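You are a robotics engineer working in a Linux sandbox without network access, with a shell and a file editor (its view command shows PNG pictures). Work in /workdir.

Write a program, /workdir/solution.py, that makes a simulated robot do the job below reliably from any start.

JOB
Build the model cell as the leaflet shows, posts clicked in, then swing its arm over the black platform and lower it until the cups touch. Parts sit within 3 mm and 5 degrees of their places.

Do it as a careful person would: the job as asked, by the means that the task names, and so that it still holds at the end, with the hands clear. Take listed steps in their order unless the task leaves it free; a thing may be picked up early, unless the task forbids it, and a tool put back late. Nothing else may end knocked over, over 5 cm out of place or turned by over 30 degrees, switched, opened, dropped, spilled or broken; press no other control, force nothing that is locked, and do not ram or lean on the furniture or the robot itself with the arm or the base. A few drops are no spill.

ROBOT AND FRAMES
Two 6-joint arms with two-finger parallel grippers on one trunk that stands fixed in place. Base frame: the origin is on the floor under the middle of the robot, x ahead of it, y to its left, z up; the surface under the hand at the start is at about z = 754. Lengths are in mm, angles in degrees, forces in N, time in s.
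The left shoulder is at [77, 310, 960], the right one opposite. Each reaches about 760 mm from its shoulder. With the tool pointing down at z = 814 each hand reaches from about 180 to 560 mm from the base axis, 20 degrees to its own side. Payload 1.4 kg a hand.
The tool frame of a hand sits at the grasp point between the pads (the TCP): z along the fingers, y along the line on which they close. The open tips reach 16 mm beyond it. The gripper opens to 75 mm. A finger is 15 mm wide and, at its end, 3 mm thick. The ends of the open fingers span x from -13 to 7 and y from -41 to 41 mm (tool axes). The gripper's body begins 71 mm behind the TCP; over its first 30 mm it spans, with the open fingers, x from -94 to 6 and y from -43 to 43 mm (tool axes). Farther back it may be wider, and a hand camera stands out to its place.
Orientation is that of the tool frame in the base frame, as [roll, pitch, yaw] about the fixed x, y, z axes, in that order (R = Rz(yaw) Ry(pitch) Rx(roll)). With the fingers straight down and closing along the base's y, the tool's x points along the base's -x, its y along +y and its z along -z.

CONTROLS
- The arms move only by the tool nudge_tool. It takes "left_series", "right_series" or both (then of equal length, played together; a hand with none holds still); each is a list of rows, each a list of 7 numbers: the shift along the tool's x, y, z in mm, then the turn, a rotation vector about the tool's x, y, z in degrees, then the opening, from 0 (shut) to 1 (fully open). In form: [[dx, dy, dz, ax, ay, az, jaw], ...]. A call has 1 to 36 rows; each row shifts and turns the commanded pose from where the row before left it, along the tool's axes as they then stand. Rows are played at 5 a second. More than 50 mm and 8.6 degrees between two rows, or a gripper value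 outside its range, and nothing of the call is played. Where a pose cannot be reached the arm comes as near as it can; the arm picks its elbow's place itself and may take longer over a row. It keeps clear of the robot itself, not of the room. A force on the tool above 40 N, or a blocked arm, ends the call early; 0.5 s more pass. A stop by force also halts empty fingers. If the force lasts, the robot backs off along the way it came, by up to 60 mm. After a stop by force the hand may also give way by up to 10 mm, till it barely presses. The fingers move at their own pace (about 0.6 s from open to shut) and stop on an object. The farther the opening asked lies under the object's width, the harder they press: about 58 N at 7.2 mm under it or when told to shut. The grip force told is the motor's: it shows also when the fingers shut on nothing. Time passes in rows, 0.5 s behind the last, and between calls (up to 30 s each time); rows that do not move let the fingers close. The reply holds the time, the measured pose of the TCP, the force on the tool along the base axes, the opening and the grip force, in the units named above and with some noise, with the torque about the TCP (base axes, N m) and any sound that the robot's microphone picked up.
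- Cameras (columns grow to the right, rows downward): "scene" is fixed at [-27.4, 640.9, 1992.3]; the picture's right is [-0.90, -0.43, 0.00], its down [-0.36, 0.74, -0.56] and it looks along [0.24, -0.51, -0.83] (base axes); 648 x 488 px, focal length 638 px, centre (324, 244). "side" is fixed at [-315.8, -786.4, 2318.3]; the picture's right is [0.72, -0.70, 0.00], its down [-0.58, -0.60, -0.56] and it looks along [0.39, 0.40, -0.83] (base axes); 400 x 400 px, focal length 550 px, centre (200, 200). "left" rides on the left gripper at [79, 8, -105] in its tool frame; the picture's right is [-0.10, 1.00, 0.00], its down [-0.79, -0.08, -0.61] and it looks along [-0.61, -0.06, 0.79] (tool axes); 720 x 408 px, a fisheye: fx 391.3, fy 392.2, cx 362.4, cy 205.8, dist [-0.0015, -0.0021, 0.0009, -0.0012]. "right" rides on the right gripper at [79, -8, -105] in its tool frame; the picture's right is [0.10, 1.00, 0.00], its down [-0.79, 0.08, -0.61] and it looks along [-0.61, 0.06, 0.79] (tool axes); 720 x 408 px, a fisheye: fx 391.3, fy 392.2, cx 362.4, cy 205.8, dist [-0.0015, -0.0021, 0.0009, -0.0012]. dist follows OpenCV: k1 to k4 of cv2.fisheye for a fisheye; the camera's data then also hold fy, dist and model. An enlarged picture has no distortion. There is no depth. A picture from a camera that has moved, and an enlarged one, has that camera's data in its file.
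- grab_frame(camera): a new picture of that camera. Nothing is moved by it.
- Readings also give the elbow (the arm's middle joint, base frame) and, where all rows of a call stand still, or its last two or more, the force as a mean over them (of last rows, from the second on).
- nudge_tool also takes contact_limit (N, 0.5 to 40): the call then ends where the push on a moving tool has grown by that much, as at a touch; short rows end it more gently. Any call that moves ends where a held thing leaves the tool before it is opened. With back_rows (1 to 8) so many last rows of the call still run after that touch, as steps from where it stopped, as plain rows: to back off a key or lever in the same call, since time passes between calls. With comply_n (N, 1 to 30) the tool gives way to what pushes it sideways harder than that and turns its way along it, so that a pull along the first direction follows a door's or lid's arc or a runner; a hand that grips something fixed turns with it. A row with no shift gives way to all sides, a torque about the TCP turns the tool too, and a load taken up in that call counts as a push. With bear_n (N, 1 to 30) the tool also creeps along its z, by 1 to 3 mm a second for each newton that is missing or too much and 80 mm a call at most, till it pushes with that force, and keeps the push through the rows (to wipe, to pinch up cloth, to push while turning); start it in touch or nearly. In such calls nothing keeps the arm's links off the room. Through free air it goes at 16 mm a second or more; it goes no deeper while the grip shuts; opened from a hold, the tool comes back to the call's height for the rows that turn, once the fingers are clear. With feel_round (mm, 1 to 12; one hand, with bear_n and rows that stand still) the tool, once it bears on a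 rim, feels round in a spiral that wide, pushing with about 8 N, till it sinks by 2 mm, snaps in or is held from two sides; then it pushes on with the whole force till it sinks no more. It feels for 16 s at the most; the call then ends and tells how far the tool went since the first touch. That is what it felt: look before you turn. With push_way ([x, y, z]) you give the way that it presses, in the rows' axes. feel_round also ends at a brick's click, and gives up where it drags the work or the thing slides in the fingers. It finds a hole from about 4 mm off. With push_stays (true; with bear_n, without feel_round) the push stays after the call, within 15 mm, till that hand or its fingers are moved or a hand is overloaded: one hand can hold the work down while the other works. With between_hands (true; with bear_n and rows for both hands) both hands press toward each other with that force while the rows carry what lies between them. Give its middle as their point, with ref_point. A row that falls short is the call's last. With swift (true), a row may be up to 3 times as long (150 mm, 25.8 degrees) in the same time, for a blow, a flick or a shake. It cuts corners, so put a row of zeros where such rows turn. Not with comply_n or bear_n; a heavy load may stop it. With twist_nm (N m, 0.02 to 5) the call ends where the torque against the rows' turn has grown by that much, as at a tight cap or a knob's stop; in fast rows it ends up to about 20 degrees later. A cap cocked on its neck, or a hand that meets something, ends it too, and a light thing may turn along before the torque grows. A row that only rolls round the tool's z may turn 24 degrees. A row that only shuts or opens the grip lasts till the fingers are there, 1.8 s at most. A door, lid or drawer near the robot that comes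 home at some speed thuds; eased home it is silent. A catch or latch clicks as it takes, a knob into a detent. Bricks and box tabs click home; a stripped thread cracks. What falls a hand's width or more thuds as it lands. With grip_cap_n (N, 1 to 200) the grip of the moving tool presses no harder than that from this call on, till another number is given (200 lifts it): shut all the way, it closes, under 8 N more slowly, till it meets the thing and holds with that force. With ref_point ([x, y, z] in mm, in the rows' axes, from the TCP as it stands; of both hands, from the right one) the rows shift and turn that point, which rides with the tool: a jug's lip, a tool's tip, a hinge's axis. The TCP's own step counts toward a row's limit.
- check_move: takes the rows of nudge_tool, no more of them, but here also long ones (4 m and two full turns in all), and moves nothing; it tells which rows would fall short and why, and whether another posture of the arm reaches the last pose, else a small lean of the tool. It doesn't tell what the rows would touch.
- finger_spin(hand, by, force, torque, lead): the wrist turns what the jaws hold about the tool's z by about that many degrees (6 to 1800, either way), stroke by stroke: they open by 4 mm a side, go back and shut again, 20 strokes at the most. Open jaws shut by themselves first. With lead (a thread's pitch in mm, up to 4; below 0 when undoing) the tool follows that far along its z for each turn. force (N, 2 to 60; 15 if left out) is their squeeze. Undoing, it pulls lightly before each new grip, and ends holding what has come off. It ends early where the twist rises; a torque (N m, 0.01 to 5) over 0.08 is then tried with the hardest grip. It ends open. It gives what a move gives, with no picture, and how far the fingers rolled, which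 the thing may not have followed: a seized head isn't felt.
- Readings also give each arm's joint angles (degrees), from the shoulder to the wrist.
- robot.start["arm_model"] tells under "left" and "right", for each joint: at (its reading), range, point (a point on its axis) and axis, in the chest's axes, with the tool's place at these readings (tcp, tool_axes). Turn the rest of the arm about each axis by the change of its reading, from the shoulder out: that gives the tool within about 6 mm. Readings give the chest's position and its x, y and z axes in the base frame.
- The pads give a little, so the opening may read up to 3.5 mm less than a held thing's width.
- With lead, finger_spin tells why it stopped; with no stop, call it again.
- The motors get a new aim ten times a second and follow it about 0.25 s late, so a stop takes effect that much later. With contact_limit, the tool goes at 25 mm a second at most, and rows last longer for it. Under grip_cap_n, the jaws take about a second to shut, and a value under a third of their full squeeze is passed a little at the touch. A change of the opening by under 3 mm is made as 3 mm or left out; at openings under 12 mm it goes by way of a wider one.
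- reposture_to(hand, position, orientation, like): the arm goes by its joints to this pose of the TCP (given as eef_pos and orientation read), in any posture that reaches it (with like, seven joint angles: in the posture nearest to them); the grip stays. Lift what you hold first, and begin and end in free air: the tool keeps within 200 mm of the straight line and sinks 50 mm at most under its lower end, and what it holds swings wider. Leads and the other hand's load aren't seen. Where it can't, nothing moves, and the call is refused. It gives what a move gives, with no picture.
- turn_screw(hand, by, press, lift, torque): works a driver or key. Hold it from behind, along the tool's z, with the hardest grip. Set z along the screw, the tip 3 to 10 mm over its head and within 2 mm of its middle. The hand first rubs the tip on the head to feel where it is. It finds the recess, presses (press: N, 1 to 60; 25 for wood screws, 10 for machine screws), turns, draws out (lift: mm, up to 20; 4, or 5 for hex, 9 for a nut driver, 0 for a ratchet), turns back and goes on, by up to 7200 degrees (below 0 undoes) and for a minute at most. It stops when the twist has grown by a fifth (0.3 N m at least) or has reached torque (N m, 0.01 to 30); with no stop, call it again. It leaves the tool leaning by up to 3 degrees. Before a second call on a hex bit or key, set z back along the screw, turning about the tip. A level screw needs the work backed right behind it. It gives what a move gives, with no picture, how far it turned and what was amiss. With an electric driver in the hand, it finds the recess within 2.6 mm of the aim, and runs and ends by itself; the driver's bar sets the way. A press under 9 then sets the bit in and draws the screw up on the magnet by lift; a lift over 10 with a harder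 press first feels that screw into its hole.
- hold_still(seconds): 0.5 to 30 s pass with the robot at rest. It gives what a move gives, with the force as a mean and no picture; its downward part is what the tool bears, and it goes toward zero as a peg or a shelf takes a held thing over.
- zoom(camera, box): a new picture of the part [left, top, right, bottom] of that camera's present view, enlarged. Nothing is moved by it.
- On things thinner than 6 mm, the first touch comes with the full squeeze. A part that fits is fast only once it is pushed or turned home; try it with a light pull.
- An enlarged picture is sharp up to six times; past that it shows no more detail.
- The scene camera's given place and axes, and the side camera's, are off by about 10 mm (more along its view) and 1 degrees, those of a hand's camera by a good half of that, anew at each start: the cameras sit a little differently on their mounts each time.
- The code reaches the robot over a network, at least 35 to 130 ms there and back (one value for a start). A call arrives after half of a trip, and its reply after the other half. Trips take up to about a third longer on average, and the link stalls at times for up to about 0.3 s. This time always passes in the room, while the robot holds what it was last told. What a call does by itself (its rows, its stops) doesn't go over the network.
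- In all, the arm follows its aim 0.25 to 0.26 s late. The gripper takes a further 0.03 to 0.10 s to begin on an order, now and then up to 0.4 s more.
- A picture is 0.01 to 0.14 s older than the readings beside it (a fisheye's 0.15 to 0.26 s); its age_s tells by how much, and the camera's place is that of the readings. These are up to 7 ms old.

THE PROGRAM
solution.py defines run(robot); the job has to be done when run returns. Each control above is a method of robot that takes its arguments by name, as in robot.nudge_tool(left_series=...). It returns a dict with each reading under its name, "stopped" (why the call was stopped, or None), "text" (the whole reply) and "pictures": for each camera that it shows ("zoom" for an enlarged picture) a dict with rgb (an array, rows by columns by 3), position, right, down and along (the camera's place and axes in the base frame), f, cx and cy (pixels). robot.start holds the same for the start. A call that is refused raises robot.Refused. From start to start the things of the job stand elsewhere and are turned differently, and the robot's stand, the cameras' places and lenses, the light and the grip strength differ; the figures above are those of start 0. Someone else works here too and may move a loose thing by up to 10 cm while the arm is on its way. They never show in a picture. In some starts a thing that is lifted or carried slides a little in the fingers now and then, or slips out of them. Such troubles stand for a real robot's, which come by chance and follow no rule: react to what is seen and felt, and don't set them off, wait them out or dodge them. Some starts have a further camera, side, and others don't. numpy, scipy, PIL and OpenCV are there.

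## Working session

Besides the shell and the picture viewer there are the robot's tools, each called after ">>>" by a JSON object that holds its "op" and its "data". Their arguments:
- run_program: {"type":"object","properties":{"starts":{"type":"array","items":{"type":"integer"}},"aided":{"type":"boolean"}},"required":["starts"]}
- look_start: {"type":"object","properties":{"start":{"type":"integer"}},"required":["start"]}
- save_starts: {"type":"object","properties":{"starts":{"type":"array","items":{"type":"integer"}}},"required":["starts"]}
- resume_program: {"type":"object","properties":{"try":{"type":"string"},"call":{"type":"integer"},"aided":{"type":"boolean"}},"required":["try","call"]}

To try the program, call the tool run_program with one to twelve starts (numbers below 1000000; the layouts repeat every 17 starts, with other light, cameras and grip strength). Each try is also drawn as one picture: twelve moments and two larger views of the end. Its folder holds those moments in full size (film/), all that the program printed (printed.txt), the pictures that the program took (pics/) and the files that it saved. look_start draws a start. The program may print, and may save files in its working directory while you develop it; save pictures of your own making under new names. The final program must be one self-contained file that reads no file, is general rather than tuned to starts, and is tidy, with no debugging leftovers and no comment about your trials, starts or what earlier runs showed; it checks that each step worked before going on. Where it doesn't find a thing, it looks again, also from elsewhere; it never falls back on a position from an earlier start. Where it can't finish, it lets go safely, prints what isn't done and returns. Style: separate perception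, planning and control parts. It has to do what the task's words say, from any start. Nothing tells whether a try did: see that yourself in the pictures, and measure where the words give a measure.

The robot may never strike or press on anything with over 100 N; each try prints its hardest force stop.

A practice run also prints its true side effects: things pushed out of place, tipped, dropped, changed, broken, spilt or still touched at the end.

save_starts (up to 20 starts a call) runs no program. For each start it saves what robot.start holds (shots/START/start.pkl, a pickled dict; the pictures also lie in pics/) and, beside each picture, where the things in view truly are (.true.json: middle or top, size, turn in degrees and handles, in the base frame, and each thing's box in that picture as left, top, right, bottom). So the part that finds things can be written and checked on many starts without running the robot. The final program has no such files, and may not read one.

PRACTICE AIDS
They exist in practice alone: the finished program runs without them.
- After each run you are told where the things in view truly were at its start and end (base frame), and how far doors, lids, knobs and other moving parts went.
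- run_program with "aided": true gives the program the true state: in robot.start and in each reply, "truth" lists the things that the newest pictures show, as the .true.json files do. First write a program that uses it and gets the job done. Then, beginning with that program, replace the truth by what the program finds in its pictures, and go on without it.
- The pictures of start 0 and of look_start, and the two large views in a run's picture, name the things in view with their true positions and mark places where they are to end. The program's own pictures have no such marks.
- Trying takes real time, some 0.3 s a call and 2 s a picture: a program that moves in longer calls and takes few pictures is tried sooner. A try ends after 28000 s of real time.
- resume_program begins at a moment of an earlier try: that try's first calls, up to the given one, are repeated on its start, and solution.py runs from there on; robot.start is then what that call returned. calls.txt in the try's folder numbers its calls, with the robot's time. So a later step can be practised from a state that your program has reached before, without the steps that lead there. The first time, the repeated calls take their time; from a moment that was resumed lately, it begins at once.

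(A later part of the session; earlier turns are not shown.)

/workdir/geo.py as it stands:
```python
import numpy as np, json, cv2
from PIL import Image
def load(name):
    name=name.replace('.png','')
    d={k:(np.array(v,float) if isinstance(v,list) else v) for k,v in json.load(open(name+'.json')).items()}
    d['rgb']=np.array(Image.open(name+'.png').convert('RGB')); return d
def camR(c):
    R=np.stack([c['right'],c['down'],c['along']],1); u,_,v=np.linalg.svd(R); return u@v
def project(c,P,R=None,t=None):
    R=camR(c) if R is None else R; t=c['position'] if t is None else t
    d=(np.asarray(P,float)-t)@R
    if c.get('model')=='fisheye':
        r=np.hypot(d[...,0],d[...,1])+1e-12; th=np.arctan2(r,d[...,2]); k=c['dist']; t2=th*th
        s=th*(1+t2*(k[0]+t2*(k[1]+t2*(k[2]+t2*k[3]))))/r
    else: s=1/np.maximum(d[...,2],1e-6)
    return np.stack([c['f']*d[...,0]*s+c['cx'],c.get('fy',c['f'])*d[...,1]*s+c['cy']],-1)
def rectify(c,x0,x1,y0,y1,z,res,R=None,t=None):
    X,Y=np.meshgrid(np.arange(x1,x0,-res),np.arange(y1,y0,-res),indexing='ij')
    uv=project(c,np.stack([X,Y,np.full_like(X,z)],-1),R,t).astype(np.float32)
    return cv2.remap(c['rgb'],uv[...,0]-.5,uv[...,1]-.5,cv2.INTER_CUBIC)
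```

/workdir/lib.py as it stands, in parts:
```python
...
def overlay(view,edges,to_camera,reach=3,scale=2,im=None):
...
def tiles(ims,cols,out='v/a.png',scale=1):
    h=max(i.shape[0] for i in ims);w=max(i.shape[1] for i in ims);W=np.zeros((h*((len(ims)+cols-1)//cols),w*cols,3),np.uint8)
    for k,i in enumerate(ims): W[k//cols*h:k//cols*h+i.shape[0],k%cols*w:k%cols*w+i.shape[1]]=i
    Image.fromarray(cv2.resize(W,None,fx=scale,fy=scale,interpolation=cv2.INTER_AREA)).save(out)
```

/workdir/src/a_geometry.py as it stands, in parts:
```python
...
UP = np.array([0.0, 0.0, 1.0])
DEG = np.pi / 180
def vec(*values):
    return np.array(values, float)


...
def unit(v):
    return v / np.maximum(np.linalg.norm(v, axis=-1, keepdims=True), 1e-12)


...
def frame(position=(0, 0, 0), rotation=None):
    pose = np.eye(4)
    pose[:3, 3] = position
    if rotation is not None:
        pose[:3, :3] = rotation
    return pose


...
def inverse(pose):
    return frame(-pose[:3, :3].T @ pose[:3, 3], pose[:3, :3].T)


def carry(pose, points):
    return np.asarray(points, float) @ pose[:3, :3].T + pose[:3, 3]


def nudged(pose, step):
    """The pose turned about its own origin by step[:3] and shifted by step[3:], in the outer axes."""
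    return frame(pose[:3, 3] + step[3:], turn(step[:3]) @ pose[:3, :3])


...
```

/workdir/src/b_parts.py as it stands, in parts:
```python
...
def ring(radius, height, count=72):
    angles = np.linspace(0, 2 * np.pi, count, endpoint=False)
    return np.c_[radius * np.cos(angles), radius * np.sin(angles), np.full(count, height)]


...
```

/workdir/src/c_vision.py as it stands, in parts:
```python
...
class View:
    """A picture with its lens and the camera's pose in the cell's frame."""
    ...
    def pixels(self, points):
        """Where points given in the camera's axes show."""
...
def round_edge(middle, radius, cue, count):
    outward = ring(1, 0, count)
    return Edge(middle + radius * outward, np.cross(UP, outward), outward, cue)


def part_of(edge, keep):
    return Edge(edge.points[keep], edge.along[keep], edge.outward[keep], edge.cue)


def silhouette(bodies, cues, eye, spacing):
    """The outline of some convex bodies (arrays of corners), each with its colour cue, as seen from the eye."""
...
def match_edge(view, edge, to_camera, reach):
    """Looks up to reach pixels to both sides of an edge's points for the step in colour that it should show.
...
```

```bash
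cd /workdir && cat src/h_job.py src/z_dev.py; cat lib.py mont.py; cat runs/011_start1/printed.txt | tail -30
```

```text
# ---------------------------------------------------------------------------------------------
# The job
# ---------------------------------------------------------------------------------------------

PLATE_TOP = 754.0
LEANS = (0, 10, 20, 30, 40, -10, -20)
HOVER = 80.0

Plan = namedtuple("Plan", "score arm lean pick put")


class Slipped(Trouble):
    """The part is no longer between the fingers."""


class Job:
    def __init__(self, robot):
        self.robot = robot
        self.bench = Bench()
        self.arms = []
        self.fixed = {}

    # Getting the bearings

    def find_cell(self):
        """Finds the plate, which defines the cell's frame, and places the fixed cameras by it."""
        views = {name: View(picture) for name, picture in self.robot.start["pictures"].items()}
        for view in views.values():
            view.pose = shifted(view.told_pose, -PLATE_TOP * UP)
        plates = spot_plate(list(views.values()), Floor((450, 0), 450, 650, 8), np.arange(0, 360, 4))
        if not plates:
            raise Trouble("the red plate is not in view")
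        base = inverse(shifted(plates[0], PLATE_TOP * UP))
        obstacles = Obstacles(self.bench.solids())
        for name in views.keys() - {"left", "right"}:
            view = views[name]
            if locate_camera(view, base @ view.told_pose, np.diag(np.r_[[1.5 * DEG] * 3, [25] * 3] ** 2), obstacles):
                self.fixed[name] = view.pose
        for side in ("left", "right"):
            self.arms.append(Arm(self.robot, side, base, views[side]))
            self.arms[-1].place_view(views[side], self.bench.solids())
        return [view for name, view in views.items() if name in self.fixed]

    def fixed_views(self):
        views = [View(self.robot.grab_frame(camera=name)["pictures"][name]) for name in self.fixed]
        for view, pose in zip(views, self.fixed.values()):
            view.pose = pose
        return views

    def planner(self, arm, width=None, load=None, but=None):
        """A planner for the arm among all that is known, except the thing that it is working on."""
        solids = self.bench.solids(but) + placed_at(arm.calibration.base @ arm.chest, STAND)
        solids += [solid for other in self.arms if other is not arm for solid in arm_solids(other.posture)]
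        load = load or arm.load
        spheres = np.c_[carry(load.pose, load.kind.spheres[:, :3]), load.kind.spheres[:, 3]] if load else ()
        return Planner(arm.calibration, solids, max(arm.width, arm.opening) if width is None else width, spheres)

    def travel(self, arm, tool):
        planner = self.planner(arm)
        goal = planner.reach(tool)
        if goal is None:
            raise Trouble("a pose is out of reach")
        arm.follow(planner.route(arm.angles, goal))

    def look(self, arm):
        return arm.look(self.bench.solids())

    def look_at(self, arm, point, turned=0, distance=300, margin=35):
        """Takes the hand to where it sees the point, about this far turned from the arm's line; None if it cannot."""
        planner = self.planner(arm)
        heading = heading_of(point - arm.foot) + turned
        options = sorted(product((0, 20, -20, 45, -45), (5, 20, -10, 35), (0, 50, -50, 100)),
                         key=lambda option: abs(option[0]) + abs(option[1] - 5) + abs(option[2]) / 3)
        for aside, lean, farther in options:
            tool = looking_at(point, heading + aside, lean, distance + farther)
            if (planner.room([tool]) or 0) > margin:
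                self.travel(arm, tool)
                return self.look(arm)
        return None

    def park(self, arm):
        """Folds the arm back to its own side."""
        outward = np.sign(arm.chain.points[0, 1])
        place = arm.chain.points[0] + 270 * level(45 * outward) + vec(0, 0, 40)
        self.travel(arm, arm.calibration.base @ hand_pose(place, 35 * outward, 10))

    def get_bearings(self):
        """Calibrates both arms by looks at the plate, and takes stock of the table."""
        views = self.find_cell()
        self.bench.take_stock(views)
        self.bench.fixtures = [leaflet_solid(pose) for pose in spot_leaflet(views, Floor((200, 0), 330, 600))]
        views = []
        for arm in reversed(self.arms):
            side = np.sign(arm.foot[1] - np.mean([other.foot[1] for other in self.arms]))
            for y, turned, distance in ((100, 0, 340), (120, 35, 280), (110, -35, 280), (250, -15 * side, 340)):
                views.append(self.look_at(arm, vec(-60, side * y, 0), turned, distance))
            if len(arm.calibration.sightings) < 3:
                raise Trouble(f"the {arm.side} hand's camera does not find the plate")
            self.park(arm)
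        views = [view for view in views if view] + self.fixed_views()
        self.bench.things = []
        self.bench.take_stock(views)
        self.bench.fixtures = [leaflet_solid(pose) for pose in spot_leaflet(views, Floor((200, 0), 330, 600))]
        self.bench.fixtures += [placed_at(post.pose, [RACK])[0] for post in self.bench.loose(POST)]

    def search(self, kind):
        """The loose parts of a kind; where none is known, it looks again and then from elsewhere."""
        if not self.bench.loose(kind):
            self.bench.take_stock(self.fixed_views())
        for turned, arm in product((0, 40), self.arms):
            if not self.bench.loose(kind):
                self.bench.mistaken.clear()
                self.make_way(arm)
            for bearing, distance in product((-70, -25, 20, 60), (280, 480)):
                if self.bench.loose(kind):
                    return self.bench.loose(kind)
                point = arm.foot * (1, 1, 0) + distance * level(-bearing * np.sign(arm.chain.points[0, 1]))
                view = self.look_at(arm, point, turned)
                self.bench.take_stock([view] if view else [])
        raise Trouble(f"no {kind.name} is to be seen")

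    def make_way(self, arm):
        """Parks the other arm if it stands out over the cell."""
        for other in self.arms:
            if other is not arm and abs(carry(inverse(other.calibration.base), other.tool[:3, 3])[1]) < 400:
                self.park(other)

    # Picking

    def plan_transfer(self, thing, goal, approach):
        """Chooses the arm, the lean and the headings that leave the most room at both ends."""
        kind = thing.kind
        plans = []
        for arm, lean in product(self.arms, LEANS):
            grip = grip_on(kind, lean)
            planner = self.planner(arm, kind.opening, but=thing)

            def best(pose, way, bonus):
                rated = []
                for heading in heading_of(pose[:, 0]) + np.arange(0, 360, kind.period):
                    turned = abs(wrap(heading - heading_of(pose[:3, 3] - arm.foot)))
                    part = upright(pose[:3, 3], heading)
                    room = planner.room(way(part @ grip)) if turned < 118 else None
                    if room is not None and room > 2:
                        rated.append((30 * np.log(min(room, 30)) - turned / 10 + bonus(part @ grip), part))
                return max(rated, key=lambda pair: pair[0], default=None)

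            put = best(goal, lambda tool: [tool, shifted(tool, approach), shifted(tool, kind.lift * UP)],
                       lambda tool: 15 * (not planner.things.hide(goal[None, :3, 3], carry(tool, arm.calibration.mount[:3, 3]))[0]
                                          and kind is POST))
            pick = put and best(thing.pose, lambda tool: [tool, backed_off(tool, HOVER / 2), backed_off(tool, HOVER),
                                                          shifted(tool, kind.lift * UP)], lambda tool: 0)
            if pick:
                plans.append(Plan(pick[0] + put[0] - abs(lean - 5) / 2, arm, lean, pick[1], put[1]))
        return max(plans, key=lambda plan: plan.score, default=None)

    def sight(self, arm, thing, wide):
        """Measures a part from the hand's camera; False if it is not there."""
        view = self.look(arm)
        kind = thing.kind
        obstacles = Obstacles(self.bench.solids(thing) + GROUND)
        guesses = [thing.pose] + (kind.spot([view], Floor(thing.place, 100, 100), 1) if wide else [])
        prior = spread(1e-3, 1e-3, 0.1 if kind is PLATFORM else 1e-3, 5, 5, 1)
        fits = [measure([view], kind, guess, prior, obstacles) for guess in guesses
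                if norm(guess[:3, 3] - thing.place) < (20 if kind is POST else 45)]
        pose, fit = max(fits, key=lambda pair: pair[1].count)
        found = fit.share > 0.55 and fit.count > 25
        if found:
            thing.pose = pose
        if wide:
            self.bench.take_stock([view])
        return found and thing in self.bench.things

    def pick(self, thing, plan):
        """Takes a part from where it lies; False if it was not where it was thought to be."""
        arm, kind = plan.arm, thing.kind
        grip = grip_on(kind, plan.lean)

        def grasp():
            turned = wrap(heading_of(thing.pose[:, 0]) - heading_of(plan.pick[:, 0]), 180) if kind is PLATFORM else 0
            return upright(thing.place, heading_of(plan.pick[:, 0]) + turned) @ grip

        self.make_way(arm)
        arm.opening = kind.opening
        self.travel(arm, backed_off(grasp(), HOVER))
        if not self.sight(arm, thing, wide=True):
            self.bench.mistaken.append(thing)
            self.bench.things = [other for other in self.bench.things if other is not thing]
            return False
        if (self.planner(arm, but=thing).room([grasp(), backed_off(grasp(), HOVER / 2)]) or 0) < 2:
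            return False
        arm.move(backed_off(grasp(), HOVER), backed_off(grasp(), 42))
        before = thing.place
        if not self.sight(arm, thing, wide=False) or norm(thing.place - before) > 6:
            arm.move(backed_off(arm.tool, 40))
            return False
        arm.move(backed_off(grasp(), 25), backed_off(grasp(), 8), backed_off(grasp(), 3), grasp())
        arm.settle(grasp(), 1.5)
        arm.set_fingers(0)
        if abs(arm.width - kind.width + 1.5) > 5:
            self.let_go(arm, kind)
            return False
        self.bench.things.remove(thing)
        arm.load = Thing(kind, inverse(arm.tool) @ grasp() @ inverse(grip))
        arm.move(shifted(arm.tool, kind.lift * UP), step=10)
        return True

    def let_go(self, arm, kind):
        arm.set_fingers(min(arm.width + 8, kind.opening))
        arm.load = None
        arm.set_fingers(kind.opening)
        arm.move(shifted(arm.tool, kind.lift * UP))

    def fetch(self, kind, goal, approach):
        """Picks up a part of this kind for the goal, and returns the plan."""
        for _ in range(6):
            things = sorted(self.search(kind), key=lambda thing: norm(thing.place - goal[:3, 3]))
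            for thing in things:
                plan = self.plan_transfer(thing, goal, approach)
                if plan:
                    break
            else:
                raise Trouble(f"no {kind.name} can be reached")
            if self.pick(thing, plan):
                return plan
        raise Trouble(f"no {kind.name} could be picked up")

    # Placing

    def see_load(self, arm):
        """Measures the held part in a new picture and returns its pose in the cell."""
        load = arm.load
        view = self.look(arm)
        view.hidden[:] = 0
        tool = view.pose @ inverse(arm.calibration.mount)
        axes = np.kron(np.eye(2), tool[:3, :3])
        pitch = 0.3 * DEG if load.kind is CHEESE else 3 * DEG
        prior = axes @ spread(0.5 * DEG, pitch, 0.5 * DEG, 3, 0.7, 3) @ axes.T
        pose, fit = measure([view], load.kind, tool @ load.pose, prior, Obstacles(self.bench.solids() + GROUND))
        if fit.share < 0.3:
            raise Slipped(f"the {load.kind.name} is not in the hand")
        load.pose = inverse(tool) @ pose
        return pose

    def align(self, arm, goal, tolerance, rounds=5):
        """Brings the held part to a pose, by pictures; returns where it was last seen."""
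        for left in range(rounds, -1, -1):
            seen = self.see_load(arm)
            miss = step_between(seen, goal)
            if not left or (norm(miss[3:] / tolerance) < 1 and norm(miss[:3]) < 1.2 * DEG):
                return seen
            tool = goal @ inverse(seen) @ arm.tool
            if norm(miss[3:]) > 5:
                arm.move(shifted(tool, -0.2 * miss[3:]), tool, step=6)
            arm.settle(tool, 0.8 * tolerance)

    def stack_cheese(self, layer):
        goal = frame(DISC + (layer + 0.5) * CHEESE_HEIGHT * UP)
        plan = self.fetch(CHEESE, goal, 30 * UP)
        arm = plan.arm
        self.travel(arm, shifted(plan.put, 25 * UP) @ inverse(arm.load.pose))
        seen = self.align(arm, shifted(plan.put, 2.5 * UP), vec(0.8, 0.8, 2))
        self.let_go(arm, CHEESE)
        thing = Thing(CHEESE, upright(seen[:3, 3] * (1, 1, 0) + goal[2, 3] * UP), built=True)
        self.bench.things.append(thing)
        self.sight(arm, thing, wide=False)

    def fit_post(self, hole):
        outward = unit(hole - DISC)
        approach = 30 * UP + 16 * outward
        plan = self.fetch(POST, frame(hole), approach)
        arm = plan.arm
        self.travel(arm, shifted(plan.put, approach) @ inverse(arm.load.pose))
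        self.zoom(arm)
        self.align(arm, shifted(plan.put, (PEG_LENGTH + 5) * UP + 4 * outward), 2.5)
        seen = self.align(arm, shifted(plan.put, (PEG_LENGTH + 2) * UP), vec(0.7, 0.7, 2))
        self.zoom(arm)
        start = arm.aim
        for down in (5, 10, 15, 20, 26, 32, 40, 48):
            arm.go(poses_between(arm.aim, shifted(start, -down * UP), 2.5, 4))
            self.see_load(arm)
            if down in (10, 20, 48):
                self.zoom(arm)
        arm.move(arm.tool)
        self.see_load(arm)
        self.let_go(arm, POST)
        thing = Thing(POST, frame(hole), built=True)
        self.bench.things.append(thing)
        self.sight(arm, thing, wide=False)

    def zoom(self, arm):
        self.robot.zoom(camera=arm.side, box=[290, 30, 450, 190])


def run(robot):
    job = Job(robot)
    job.get_bearings()
    job.fit_post(HOLES[1])


# ---- development hooks (not part of the final program) ----
import time as _time, traceback as _tb, pickle as _pk, os as _os
np.set_printoptions(precision=2, suppress=True, linewidth=220)
_out = open('out.txt', 'w', buffering=1); _t0 = _time.time(); _n = {'call': 0, 'fit': 0}; _rec = []
def _log(*a): print('%6.1f c%d' % (_time.time() - _t0, _n['call']), *a, file=_out)
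def _hl(T):
    return 'p%s h%.0f l%.0f' % (T[:3, 3].round(1), heading_of(np.cross(T[:3, 1], UP)), np.degrees(np.arctan2(T[:3, 2] @ unit(np.cross(T[:3, 1], UP)), -T[2, 2])))
class _Spy:
    def __init__(s, r): s._r = r; s.start = r.start
    def __getattr__(s, k):
        f = getattr(s._r, k)
        if k == 'Refused': return f
        def g(**kw):
            _n['call'] += 1; r = f(**kw)
            for p in r.get('pictures', {}).values(): p['_call'] = _n['call']
            if r.get('truth'): _n['truth'] = r['truth']
            return r
        return g
def _wrap(owner, name, after):
    f = owner[name] if isinstance(owner, dict) else getattr(owner, name)
    def g(*a, **k):
        t = _time.time(); r = f(*a, **k); after(r, _time.time() - t, *a, **k); return r
    owner.__setitem__(name, g) if isinstance(owner, dict) else setattr(owner, name, g)
_vi = View.__init__
def _view_init(s, p): _vi(s, p); s.picture = p
View.__init__ = _view_init
def _after_play(r, t, arm, poses, rest=2, **o):
    e = step_between(arm.aim, arm.reading)
    extra = [l[:130] for l in arm.reply['text'].splitlines() if not l.startswith(('left_', 'right_', 'chest', 'time_s', 'left joints', 'right joints'))]
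    _log('   play', arm.side[0], len(poses), o or '', _hl(arm.tool), 'err', e[3:].round(1), 'r%.1f' % (norm(e[:3]) / DEG), 'F', arm.force.round(0), 'w', arm.width, *extra)
    _rec.append(dict(what='play', call=_n['call'], side=arm.side, aim=arm.aim, angles=arm.angles, reply={k: v for k, v in arm.reply.items() if k.startswith(arm.side)}))
_wrap(Arm, 'play', _after_play)
def _draw(view, edges, pose):
    im = np.ascontiguousarray(cv2.resize(view.picture['rgb'], None, fx=2, fy=2, interpolation=cv2.INTER_CUBIC)); tc = inverse(view.pose) @ pose
    for e in edges:
        l = carry(tc, e.points); px = view.pixels(l)
        for p in px[view.shows(px) & (l[:, 2] > 0)]: cv2.circle(im, tuple(np.round((p * 2 - .5) * 8).astype(int).tolist()), 8, (0, 255, 0), -1, cv2.LINE_AA, 3)
    return im
def _after_locate(r, t, view, expected, cov, obstacles):
    view.plate = plate_outline(view.pose[:3, 3], obstacles) if r else []
    d = (view.pose @ frame((0, 0, 130)))[:3, 3] - (expected @ frame((0, 0, 130)))[:3, 3]
    _log('  plate', 'sh %.2f n %d rot %s tcp %s' % (r.share, r.count, (r.x[:3] / DEG).round(2), d.round(1)) if r else None)
    _rec.append(dict(what='plate', call=_n['call'], pose=view.pose, expected=expected, cov=cov, obstacles=vars(obstacles)))
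_wrap(globals(), 'locate_camera', _after_locate)
def _after_measure(r, t, views, kind, guess, prior, obstacles, *a, **k):
    pose, fit = r; v = views[-1]
    _log('  measure', kind.name, pose[:3, 3].round(1), 'h%.1f' % heading_of(pose[:, 0]), 'tilt', (pose[:2, 2] / DEG).round(1), 'x', (fit.x[:3] / DEG).round(1), fit.x[3:].round(1), 'sh %.2f n %d' % (fit.share, fit.count))
    _rec.append(dict(what='measure', call=_n['call'], kind=kind.name, pose=v.pose, guess=guess, result=pose, prior=prior, obstacles=vars(obstacles), hidden=np.packbits(v.hidden)))
    eye = carry(inverse(pose), v.pose[:3, 3])
    edges = [e._replace(points=carry(pose, e.points)) for e in silhouette(kind.bodies, kind.cues, eye, 3)] + getattr(v, 'plate', [])
    cv2.imwrite('fit_%03d.jpg' % _n['call'], _draw(v, edges, np.eye(4))[..., ::-1], [1, 80])
_wrap(globals(), 'measure', _after_measure)
_wrap(Planner, 'route', lambda r, t, s, a, b: _log('  route', len(r), 'clear %.0f..%.0f' % (s.clearance(a), s.clearance(b)), 'q', (b / DEG).round(), 't%.1f' % t))
_wrap(Job, 'plan_transfer', lambda r, t, s, th, *a: _log(' plan', th.kind.name, th.place.round(), r and (round(r.score), r.arm.side, r.lean, round(heading_of(r.pick[:, 0])), round(heading_of(r.put[:, 0]))), 't%.1f' % t))
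_wrap(Bench, 'take_stock', lambda r, t, s, v: _log(' stock', [(x.kind.name[:2], *x.place[:2].round().tolist()) for x in s.things if not x.built], 't%.1f' % t))
_ti = Trouble.__init__
def _trouble(s, *a): _ti(s, *a); _log('TROUBLE', type(s).__name__, *a)
Trouble.__init__ = _trouble
_run = run
def run(robot):
    try: _run(_Spy(robot))
    except Exception: _log(_tb.format_exc()); print(_tb.format_exc()[-400:])
    _log('end'); _pk.dump(_rec, open('rec.pkl', 'wb'))
import glob,pickle,json
exec(''.join(open(f).read() for f in sorted(glob.glob('/workdir/src/[a-y]_*.py'))))
from geo import load
from PIL import Image
np.set_printoptions(precision=2,suppress=True,linewidth=200)
def overlay(view,edges,to_camera,reach=3,scale=2,im=None):
    if im is None:
        im=cv2.resize(np.clip(view.rgb*(1-.3*(view.hidden[...,None]>0)),0,255).astype(np.uint8),None,fx=scale,fy=scale,interpolation=cv2.INTER_CUBIC)
    for e in edges:
        l=carry(to_camera,e.points); px=view.pixels(l)
        for p in px[view.shows(px)&(l[:,2]>0)]: cv2.circle(im,tuple(np.round((p*scale-.5)*8).astype(int).tolist()),8,(0,255,0),-1,cv2.LINE_AA,3)
        P,q,n,_=match_edge(view,e,to_camera,reach)
        d=np.linalg.norm(view.pixels(carry(to_camera,P))-q,axis=1)
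        for p,dd in zip(q,d): cv2.circle(im,tuple(np.round((p*scale-.5)*8).astype(int).tolist()),8,(0,255,255) if dd<.6 else (255,0,255),-1,cv2.LINE_AA,3)
    return im
def tiles(ims,cols,out='v/a.png',scale=1):
    h=max(i.shape[0] for i in ims);w=max(i.shape[1] for i in ims);W=np.zeros((h*((len(ims)+cols-1)//cols),w*cols,3),np.uint8)
    for k,i in enumerate(ims): W[k//cols*h:k//cols*h+i.shape[0],k%cols*w:k%cols*w+i.shape[1]]=i
    Image.fromarray(cv2.resize(W,None,fx=scale,fy=scale,interpolation=cv2.INTER_AREA)).save(out)
import sys
from PIL import Image, ImageDraw
out=sys.argv[1]; cols=int(sys.argv[2]); sc=float(sys.argv[3]); fs=sys.argv[4:]
ims=[Image.open(f).convert('RGB') for f in fs]
ims=[i.resize((int(i.width*sc),int(i.height*sc)),Image.LANCZOS) if sc!=1 else i for i in ims]
w=max(i.width for i in ims); h=max(i.height for i in ims)
W=Image.new('RGB',(w*cols,h*((len(ims)+cols-1)//cols)))
for k,im in enumerate(ims):
    W.paste(im,((k%cols)*w,(k//cols)*h))
    ImageDraw.Draw(W).text(((k%cols)*w+3,(k//cols)*h+3),'/'.join(fs[k].split('/')[-3::2]),fill=(0,255,0))
W.save(out)
```

```bash
cd /workdir && python3 mont.py v/a.png 3 0.7 runs/011_start1/pics/*zoom.png && cat runs/011_start1/printed.txt | tail; ls runs/011_start1/film
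```

```text
00_0s.png
01_8s.png
02_19s.png
03_26s.png
04_32s.png
05_35s.png
06_61s.png
07_66s.png
08_72s.png
09_78s.png
10_90s.png
11_92s.png
```

View /workdir/v/a.png

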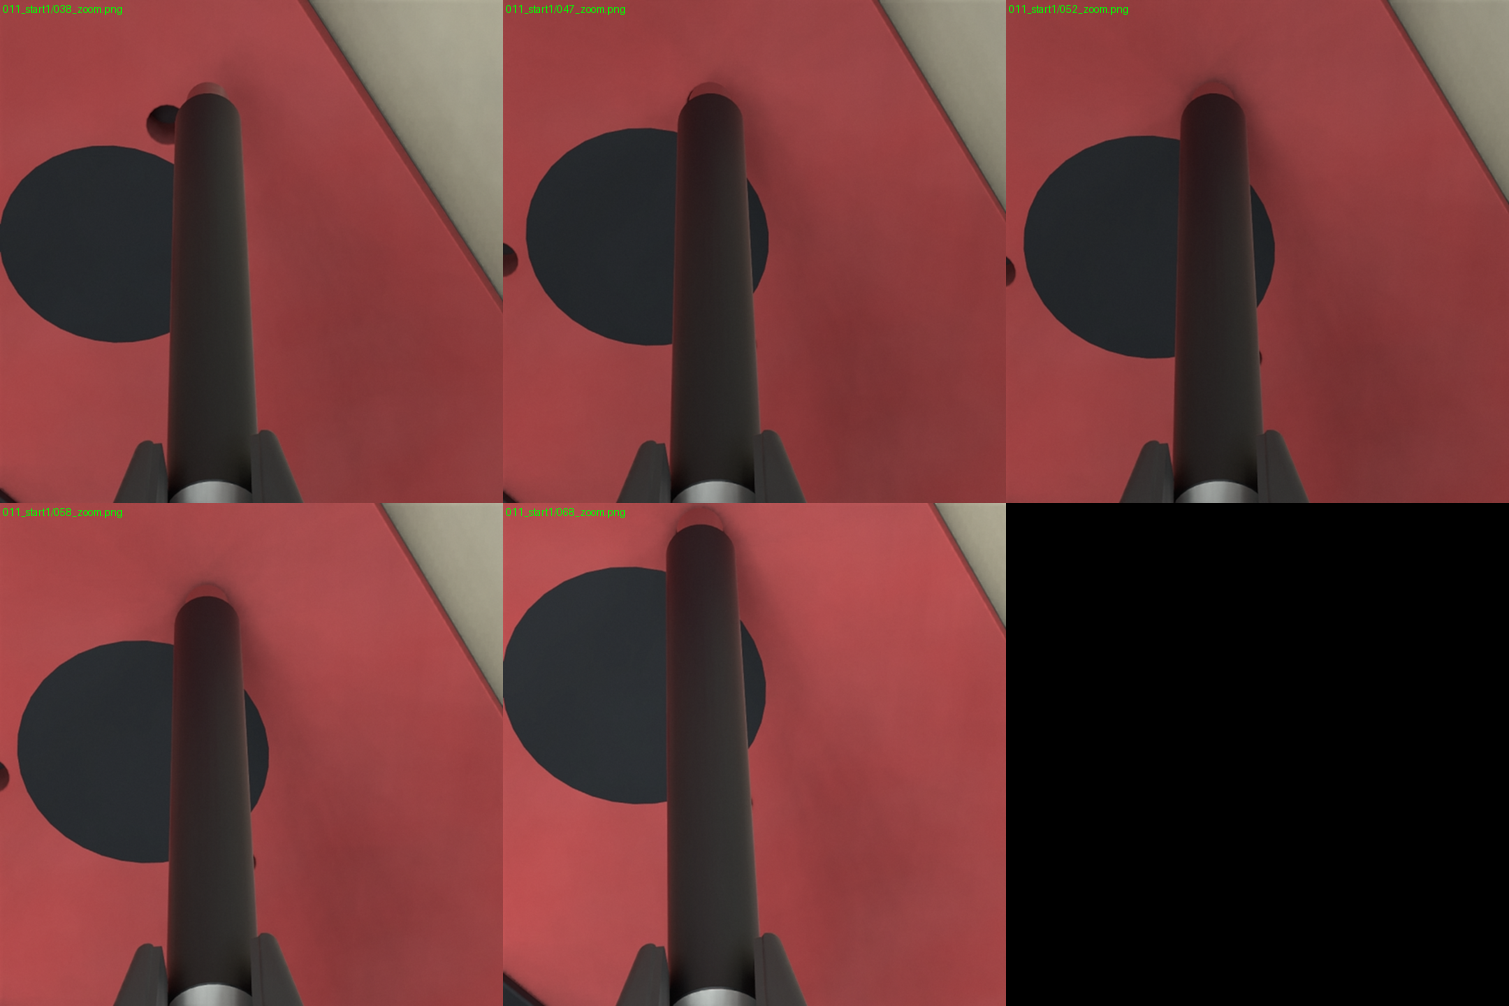

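```bash
cd /workdir && python3 -c "
from PIL import Image, ImageEnhance
import numpy as np
ims=[]
for n,box in (('038',(190,80,390,280)),('047',(190,80,390,280)),('052',(190,80,390,280)),('058',(190,80,390,280)),('068',(180,0,380,200))):
    a=np.array(Image.open(f'runs/011_start1/pics/{n}_zoom.png').convert('RGB').crop(box).resize((500,500),Image.BICUBIC)).astype(float)
    a=np.clip((a/255)**0.8*330,0,255).astype(np.uint8); ims.append(a)
W=np.zeros((1000,1500,3),np.uint8)
for k,a in enumerate(ims): W[k//3*500:k//3*500+500,k%3*500:k%3*500+500]=a
Image.fromarray(W).save('v/a.png')
"; cat runs/011_start1/calls.txt | tail -45 | cut -c1-200
```

```text
19 35.2 s grab_frame
20 35.3 s grab_frame
21 54.7 s nudge_tool
22 54.8 s grab_frame
23 56.7 s nudge_tool
24 56.7 s grab_frame
25 59.0 s nudge_tool
26 60.6 s nudge_tool
27 61.6 s nudge_tool
28 63.6 s nudge_tool
29 66.4 s nudge_tool
30 66.5 s zoom
31 66.5 s grab_frame
32 68.5 s nudge_tool
33 70.0 s nudge_tool
34 70.1 s grab_frame
35 70.3 s grab_frame
36 72.0 s nudge_tool
37 72.1 s grab_frame
38 72.2 s zoom
39 73.6 s nudge_tool
40 73.7 s grab_frame
41 75.2 s nudge_tool
42 75.3 s grab_frame
43 75.4 s zoom
44 76.8 s nudge_tool
45 76.9 s grab_frame
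46 78.4 s nudge_tool
47 78.5 s grab_frame
48 78.7 s zoom
49 80.3 s nudge_tool
50 80.3 s grab_frame
51 82.0 s nudge_tool
52 82.1 s grab_frame
53 84.0 s nudge_tool
54 84.1 s grab_frame
55 86.0 s nudge_tool
56 86.0 s grab_frame
57 86.2 s zoom
58 88.0 s nudge_tool
59 88.1 s grab_frame
60 89.5 s nudge_tool
61 90.3 s nudge_tool
62 91.9 s nudge_tool
63 92.0 s grab_frame
```

View /workdir/v/a.png

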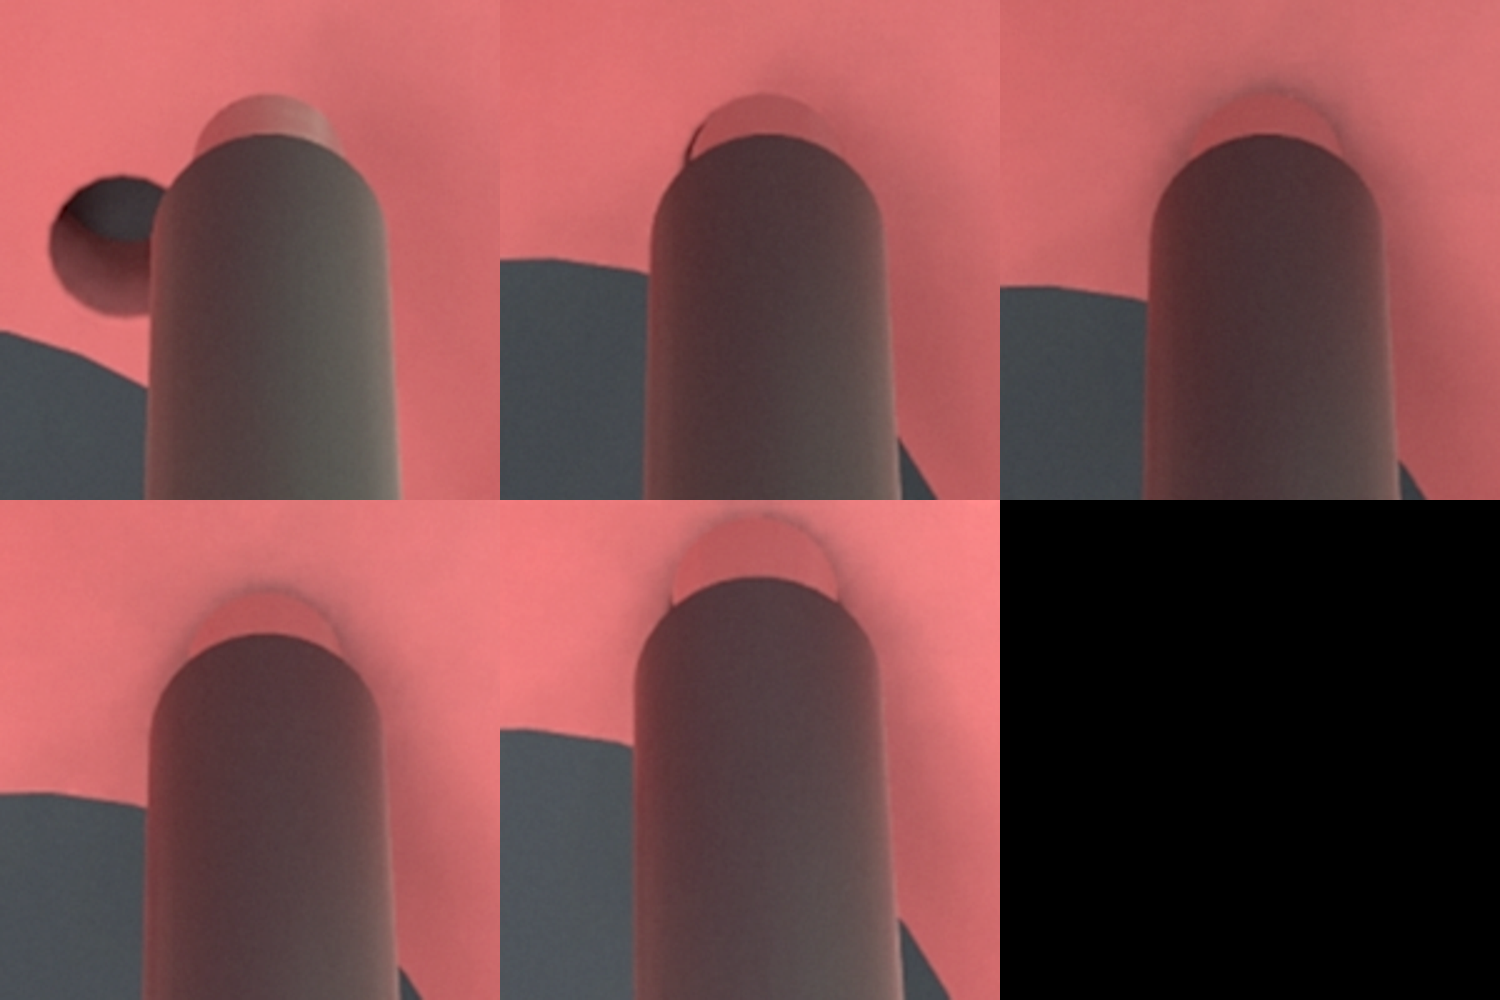

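```bash
cd /workdir && python3 -c "
from PIL import Image
import numpy as np
a=Image.open('runs/011_start1/pics/046_left.png').convert('RGB').crop((270,20,470,320)).resize((667,1000),Image.BICUBIC)
b=Image.open('runs/011_start1/fit_037.jpg').convert('RGB').crop((540,40,940,640)).resize((667,1000),Image.BICUBIC)
c=Image.open('runs/011_start1/fit_024.jpg').convert('RGB').crop((540,40,940,640)).resize((667,1000),Image.BICUBIC)
W=Image.new('RGB',(2001,1000));W.paste(a,(0,0));W.paste(b,(667,0));W.paste(c,(1334,0));W.save('v/a.png')
"; python3 - <<'E'
import json
t=json.load(open('/workdir/shots/1/pics/000_scene.true.json'))
t=t if isinstance(t,list) else t.get('things',t)
for x in t: print(str(x)[:260])
E
```

```text
{'name': 'model platform', 'centre': [378.0, -370.0, 749.0], 'size': [54.0, 96.0, 18.0], 'yaw': -37.0, 'tilt': 0, 'foot_top_z': [740.0, 758.0], 'box': [255, 143, 287, 170]}
{'name': 'model cheese', 'centre': [349.0, 251.0, 755.0], 'size': [51.0, 51.0, 30.0], 'yaw': -124.0, 'tilt': 0, 'foot_top_z': [740.0, 770.0], 'box': [376, 343, 404, 374]}
{'name': 'model cheese', 'centre': [564.0, 147.0, 755.0], 'size': [51.0, 51.0, 30.0], 'yaw': 50.0, 'tilt': 0, 'foot_top_z': [740.0, 770.0], 'box': [246, 335, 274, 365]}
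{'name': 'model cheese', 'centre': [575.0, 295.0, 755.0], 'size': [51.0, 51.0, 30.0], 'yaw': -65.0, 'tilt': 0, 'foot_top_z': [740.0, 770.0], 'box': [265, 408, 296, 443]}
{'name': 'magazine post', 'centre': [490.0, 268.0, 808.0], 'size': [12.0, 12.0, 127.0], 'yaw': -90.0, 'tilt': 0, 'foot_top_z': [744.0, 871.0], 'box': [318, 359, 325, 397]}
{'name': 'magazine post', 'centre': [490.0, 220.0, 808.0], 'size': [12.0, 12.0, 127.0], 'yaw': -90.0, 'tilt': 0, 'foot_top_z': [744.0, 871.0], 'box': [307, 334, 315, 373]}
{'name': 'magazine post', 'centre': [490.0, 172.0, 808.0], 'size': [12.0, 12.0, 127.0], 'yaw': -90.0, 'tilt': 0, 'foot_top_z': [744.0, 871.0], 'box': [297, 311, 306, 351]}
{'name': 'model arm', 'centre': [458.0, -96.0, 907.0], 'handles': [[484.0, -137.0, 922.0]], 'moves': 'turns', 'axis': [-0.85, -0.53, 0.0], 'pivot': [452.0, -87.0, 818.0], 'now': 35.0, 'shut_open': [-6.0, 40.0], 'box': [216, 165, 294, 232]}
{'name': 'model arm turret', 'centre': [446.0, -65.0, 803.0], 'moves': 'turns', 'axis': [0.0, 0.0, 1.0], 'pivot': [445.0, -75.0, 754.0], 'now': 70.0, 'shut_open': [-25.0, 85.0], 'box': [260, 220, 304, 251]}
{'name': 'model cell leaflet', 'centre': [649.0, -191.0, 873.0], 'size': [420.0, 193.0, 265.0], 'yaw': -84.0, 'tilt': 0, 'foot_top_z': [740.0, 1005.0], 'box': [95, 94, 256, 329]}
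```

View /workdir/v/a.png

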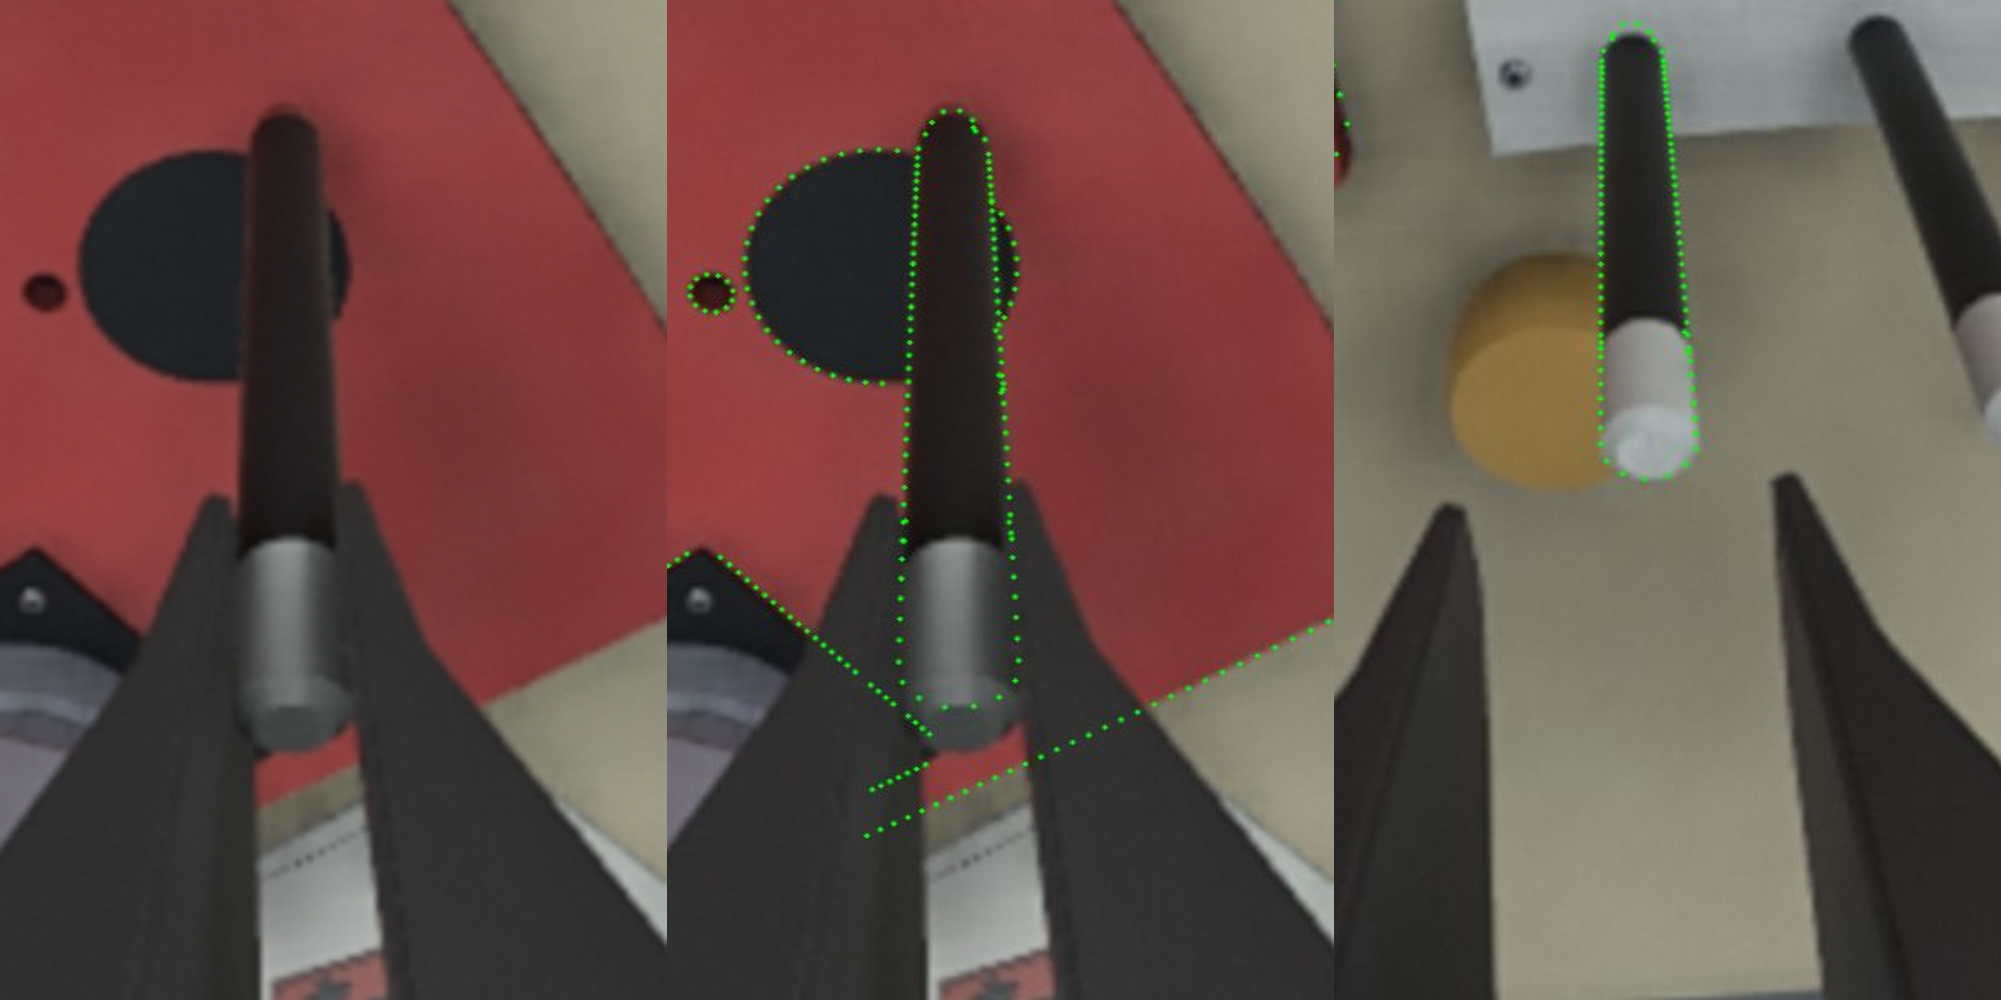

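```bash
cd /workdir && cat geo.py | head -30; cat > t20.py <<'E'
from lib import *
from scipy.optimize import least_squares
from scipy.spatial import cKDTree
R='runs/011_start1/'
rec=pickle.load(open(R+'rec.pkl','rb'))
ms=[r for r in rec if r['what']=='measure']
pics=sorted(glob.glob(R+'pics/*_left.png'))[5:]
print(len(ms),len(pics))
def outline(s,eye,spacing=1.0):
    r,cap,ch,top,rc=s
    rod=np.vstack([ring(r,0,72),ring(r,cap,72)]); cp=np.vstack([ring(rc,cap,72),ring(rc,117-ch,72),ring(top,117,72)])
    es=silhouette([cp,rod],[white_inside,black_inside],eye,spacing)
    e=round_edge(vec(0,0,cap),rc,white_inside,60); e=part_of(e,e.outward@unit(eye*(1,1,0))>0.5)
    return es+[e._replace(outward=np.tile(-UP,(len(e.points),1)))]
data=[]
for m,p in zip(ms,pics):
    if m['call'] not in (22,24,42,45,47,50,52,54,56,59): continue
    v=View(load(p[:-4])) if 0 else View(dict(json.load(open(p[:-4]+'.json')),rgb=np.array(Image.open(p).convert('RGB'))))
    v.pose=m['pose']; data.append((v,m))
    print(m['call'],p[-12:],v.pose[:3,3])
E
python3 t20.py; cat runs/011_start1/pics/046_left.json
```

```text
import numpy as np, json, cv2
from PIL import Image
def load(name):
    name=name.replace('.png','')
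    d={k:(np.array(v,float) if isinstance(v,list) else v) for k,v in json.load(open(name+'.json')).items()}
    d['rgb']=np.array(Image.open(name+'.png').convert('RGB')); return d
def camR(c):
    R=np.stack([c['right'],c['down'],c['along']],1); u,_,v=np.linalg.svd(R); return u@v
def project(c,P,R=None,t=None):
    R=camR(c) if R is None else R; t=c['position'] if t is None else t
    d=(np.asarray(P,float)-t)@R
    if c.get('model')=='fisheye':
        r=np.hypot(d[...,0],d[...,1])+1e-12; th=np.arctan2(r,d[...,2]); k=c['dist']; t2=th*th
        s=th*(1+t2*(k[0]+t2*(k[1]+t2*(k[2]+t2*k[3]))))/r
    else: s=1/np.maximum(d[...,2],1e-6)
    return np.stack([c['f']*d[...,0]*s+c['cx'],c.get('fy',c['f'])*d[...,1]*s+c['cy']],-1)
def rectify(c,x0,x1,y0,y1,z,res,R=None,t=None):
    X,Y=np.meshgrid(np.arange(x1,x0,-res),np.arange(y1,y0,-res),indexing='ij')
    uv=project(c,np.stack([X,Y,np.full_like(X,z)],-1),R,t).astype(np.float32)
    return cv2.remap(c['rgb'],uv[...,0]-.5,uv[...,1]-.5,cv2.INTER_CUBIC)
16 16
22 028_left.png [-66.41 251.89 277.02]
24 030_left.png [-59.8  253.61 238.09]
42 051_left.png [-168.07  203.74  207.64]
45 054_left.png [-168.27  203.76  206.82]
47 057_left.png [-168.71  204.04  206.5 ]
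50 060_left.png [-168.73  204.02  206.5 ]
52 062_left.png [-167.95  203.69  204.48]
54 065_left.png [-166.01  202.54  202.13]
56 067_left.png [-165.19  202.29  200.12]
59 070_left.png [-165.98  202.76  199.6 ]
{"position": [277.5, 128.0, 979.3], "right": [0.5635, 0.8248, 0.0461], "down": [0.5982, -0.446, 0.6659], "along": [0.5697, -0.3477, -0.7447], "f": 391.3, "cx": 362.4, "cy": 205.8, "fy": 392.2, "dist": [-0.0015, -0.0021, 0.0009, -0.0012], "model": "fisheye", "age_s": 0.159}
```

```bash
cd /workdir && cat >> t20.py <<'E'
s0=np.array([6,97,2.5,3.7,6.0])
def pose_of(m,x): return nudged(frame((45,247,0)) if m['call']<30 else frame((-94,150.3,10)),x*np.r_[[DEG]*3,1,1,1])
X=np.zeros((len(data),6))
for k,(v,m) in enumerate(data):
    if m['call']>50: X[k,:2]={52:(1,1.6),54:(2,3.2),56:(2.5,4.3),59:(3,5)}[m['call']]
s=s0.copy()
for reach in (12,8,5,3,3,3):
    obs=[]
    for (v,m),x in zip(data,X):
        tc=inverse(v.pose)@pose_of(m,x); eye=inverse(tc)[:3,3]
        es=outline(s,eye)
        if m['call']>30: es[0]=part_of(es[0],es[0].points[:,2]>116.9)
        obs.append([match_edge(v,e,tc,reach)[1:3] for e in es])
    def res(p):
        s=p[:5];X=p[5:].reshape(-1,6);out=[(s-s0)/[.3,3,1,1,.3]]
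        for (v,m),x,o in zip(data,X,obs):
            tc=inverse(v.pose)@pose_of(m,x); eye=inverse(tc)[:3,3]
            es=outline(s,eye,0.25)
            c=round_edge(vec(0,0,s[1]),s[4],None,720); es[2]=part_of(c,c.outward@unit(eye*(1,1,0))>0.3)
            for e,(q,n) in zip(es,o):
                if len(q)==0: continue
                px=v.pixels(carry(tc,e.points)); i=cKDTree(px).query(q)[1]
                out.append(np.sum((px[i]-q)*n,1)/0.5)
            out.append(x/([.05,.05,.01,.5,.5,.3] if m['call']<30 else [3,3,.01,3,3,.2]))
        return np.concatenate(out)
    p=least_squares(res,np.r_[s,X.ravel()],loss='soft_l1',diff_step=None,x_scale=1,max_nfev=6,jac=lambda p:np.stack([(res(p+d)-res(p-d))/.1 for d in np.eye(len(p))*.05],1)).x
    s=p[:5];X=p[5:].reshape(-1,6);print(s)
print(X)
ims=[]
for (v,m),x in zip(data,X):
    tc=inverse(v.pose)@pose_of(m,x)
    if m['call'] in (22,24,42,56): ims.append(overlay(v,outline(s,inverse(tc)[:3,3],2),tc,3,4)[40:1100,1260:1700])
tiles(ims,4)
E
time python3 t20.py | tail -17
```

```text
16 16
22 028_left.png [-66.41 251.89 277.02]
24 030_left.png [-59.8  253.61 238.09]
42 051_left.png [-168.07  203.74  207.64]
45 054_left.png [-168.27  203.76  206.82]
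47 057_left.png [-168.71  204.04  206.5 ]
50 060_left.png [-168.73  204.02  206.5 ]
52 062_left.png [-167.95  203.69  204.48]
54 065_left.png [-166.01  202.54  202.13]
56 067_left.png [-165.19  202.29  200.12]
59 070_left.png [-165.98  202.76  199.6 ]
[ 5.95 98.89  2.28  3.07  5.02]Traceback (most recent call last):
  File "/workdir/t20.py", line 46, in <module>
    p=least_squares(res,np.r_[s,X.ravel()],loss='soft_l1',diff_step=None,x_scale=1,max_nfev=6,jac=lambda p:np.stack([(res(p+d)-res(p-d))/.1 for d in np.eye(len(p))*.05],1)).x
      ~~~~~~~~~~~~~^^^^^^^^^^^^^^^^^^^^^^^^^^^^^^^^^^^^^^^^^^^^^^^^^^^^^^^^^^^^^^^^^^^^^^^^^^^^^^^^^^^^^^^^^^^^^^^^^^^^^^^^^^^^^^^^^^^^^^^^^^^^^^^^^^^^^^^^^^^^^^^^^^^^^^^^^
    return func(*args, **kwargs)
    result = trf(vector_fun.fun, vector_fun.jac, x0, f0, J0, lb, ub, ftol, xtol,
                 gtol, max_nfev, x_scale, loss_function, tr_solver,
                 tr_options.copy(), verbose, callback=callback_wrapped)
    return trf_no_bounds(
        fun, jac, x0, f0, J0, ftol, xtol, gtol, max_nfev, x_scale,
        loss_function, tr_solver, tr_options, verbose, callback=callback)
    f_new = fun(x_new)
    self._update_fun()
    ~~~~~~~~~~~~~~~~^^
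    self.f = self.fun_wrapped(xp_copy(self.x))
             ~~~~~~~~~~~~~~~~^^^^^^^^^^^^^^^^^
    return np.atleast_1d(self.fun(x))
                         ~~~~~~~~^^^
    return self.f(x, *self.args, **self.kwargs)
           ~~~~~~^^^^^^^^^^^^^^^^^^^^^^^^^^^^^^
  File "/workdir/t20.py", line 43, in res
    out.append(np.sum((px[i]-q)*n,1)/0.5)
                       ~~^^^
IndexError: index 0 is out of bounds for axis 0 with size 0

real	0m26.294s
user	0m20.495s
sys	0m0.148s
```

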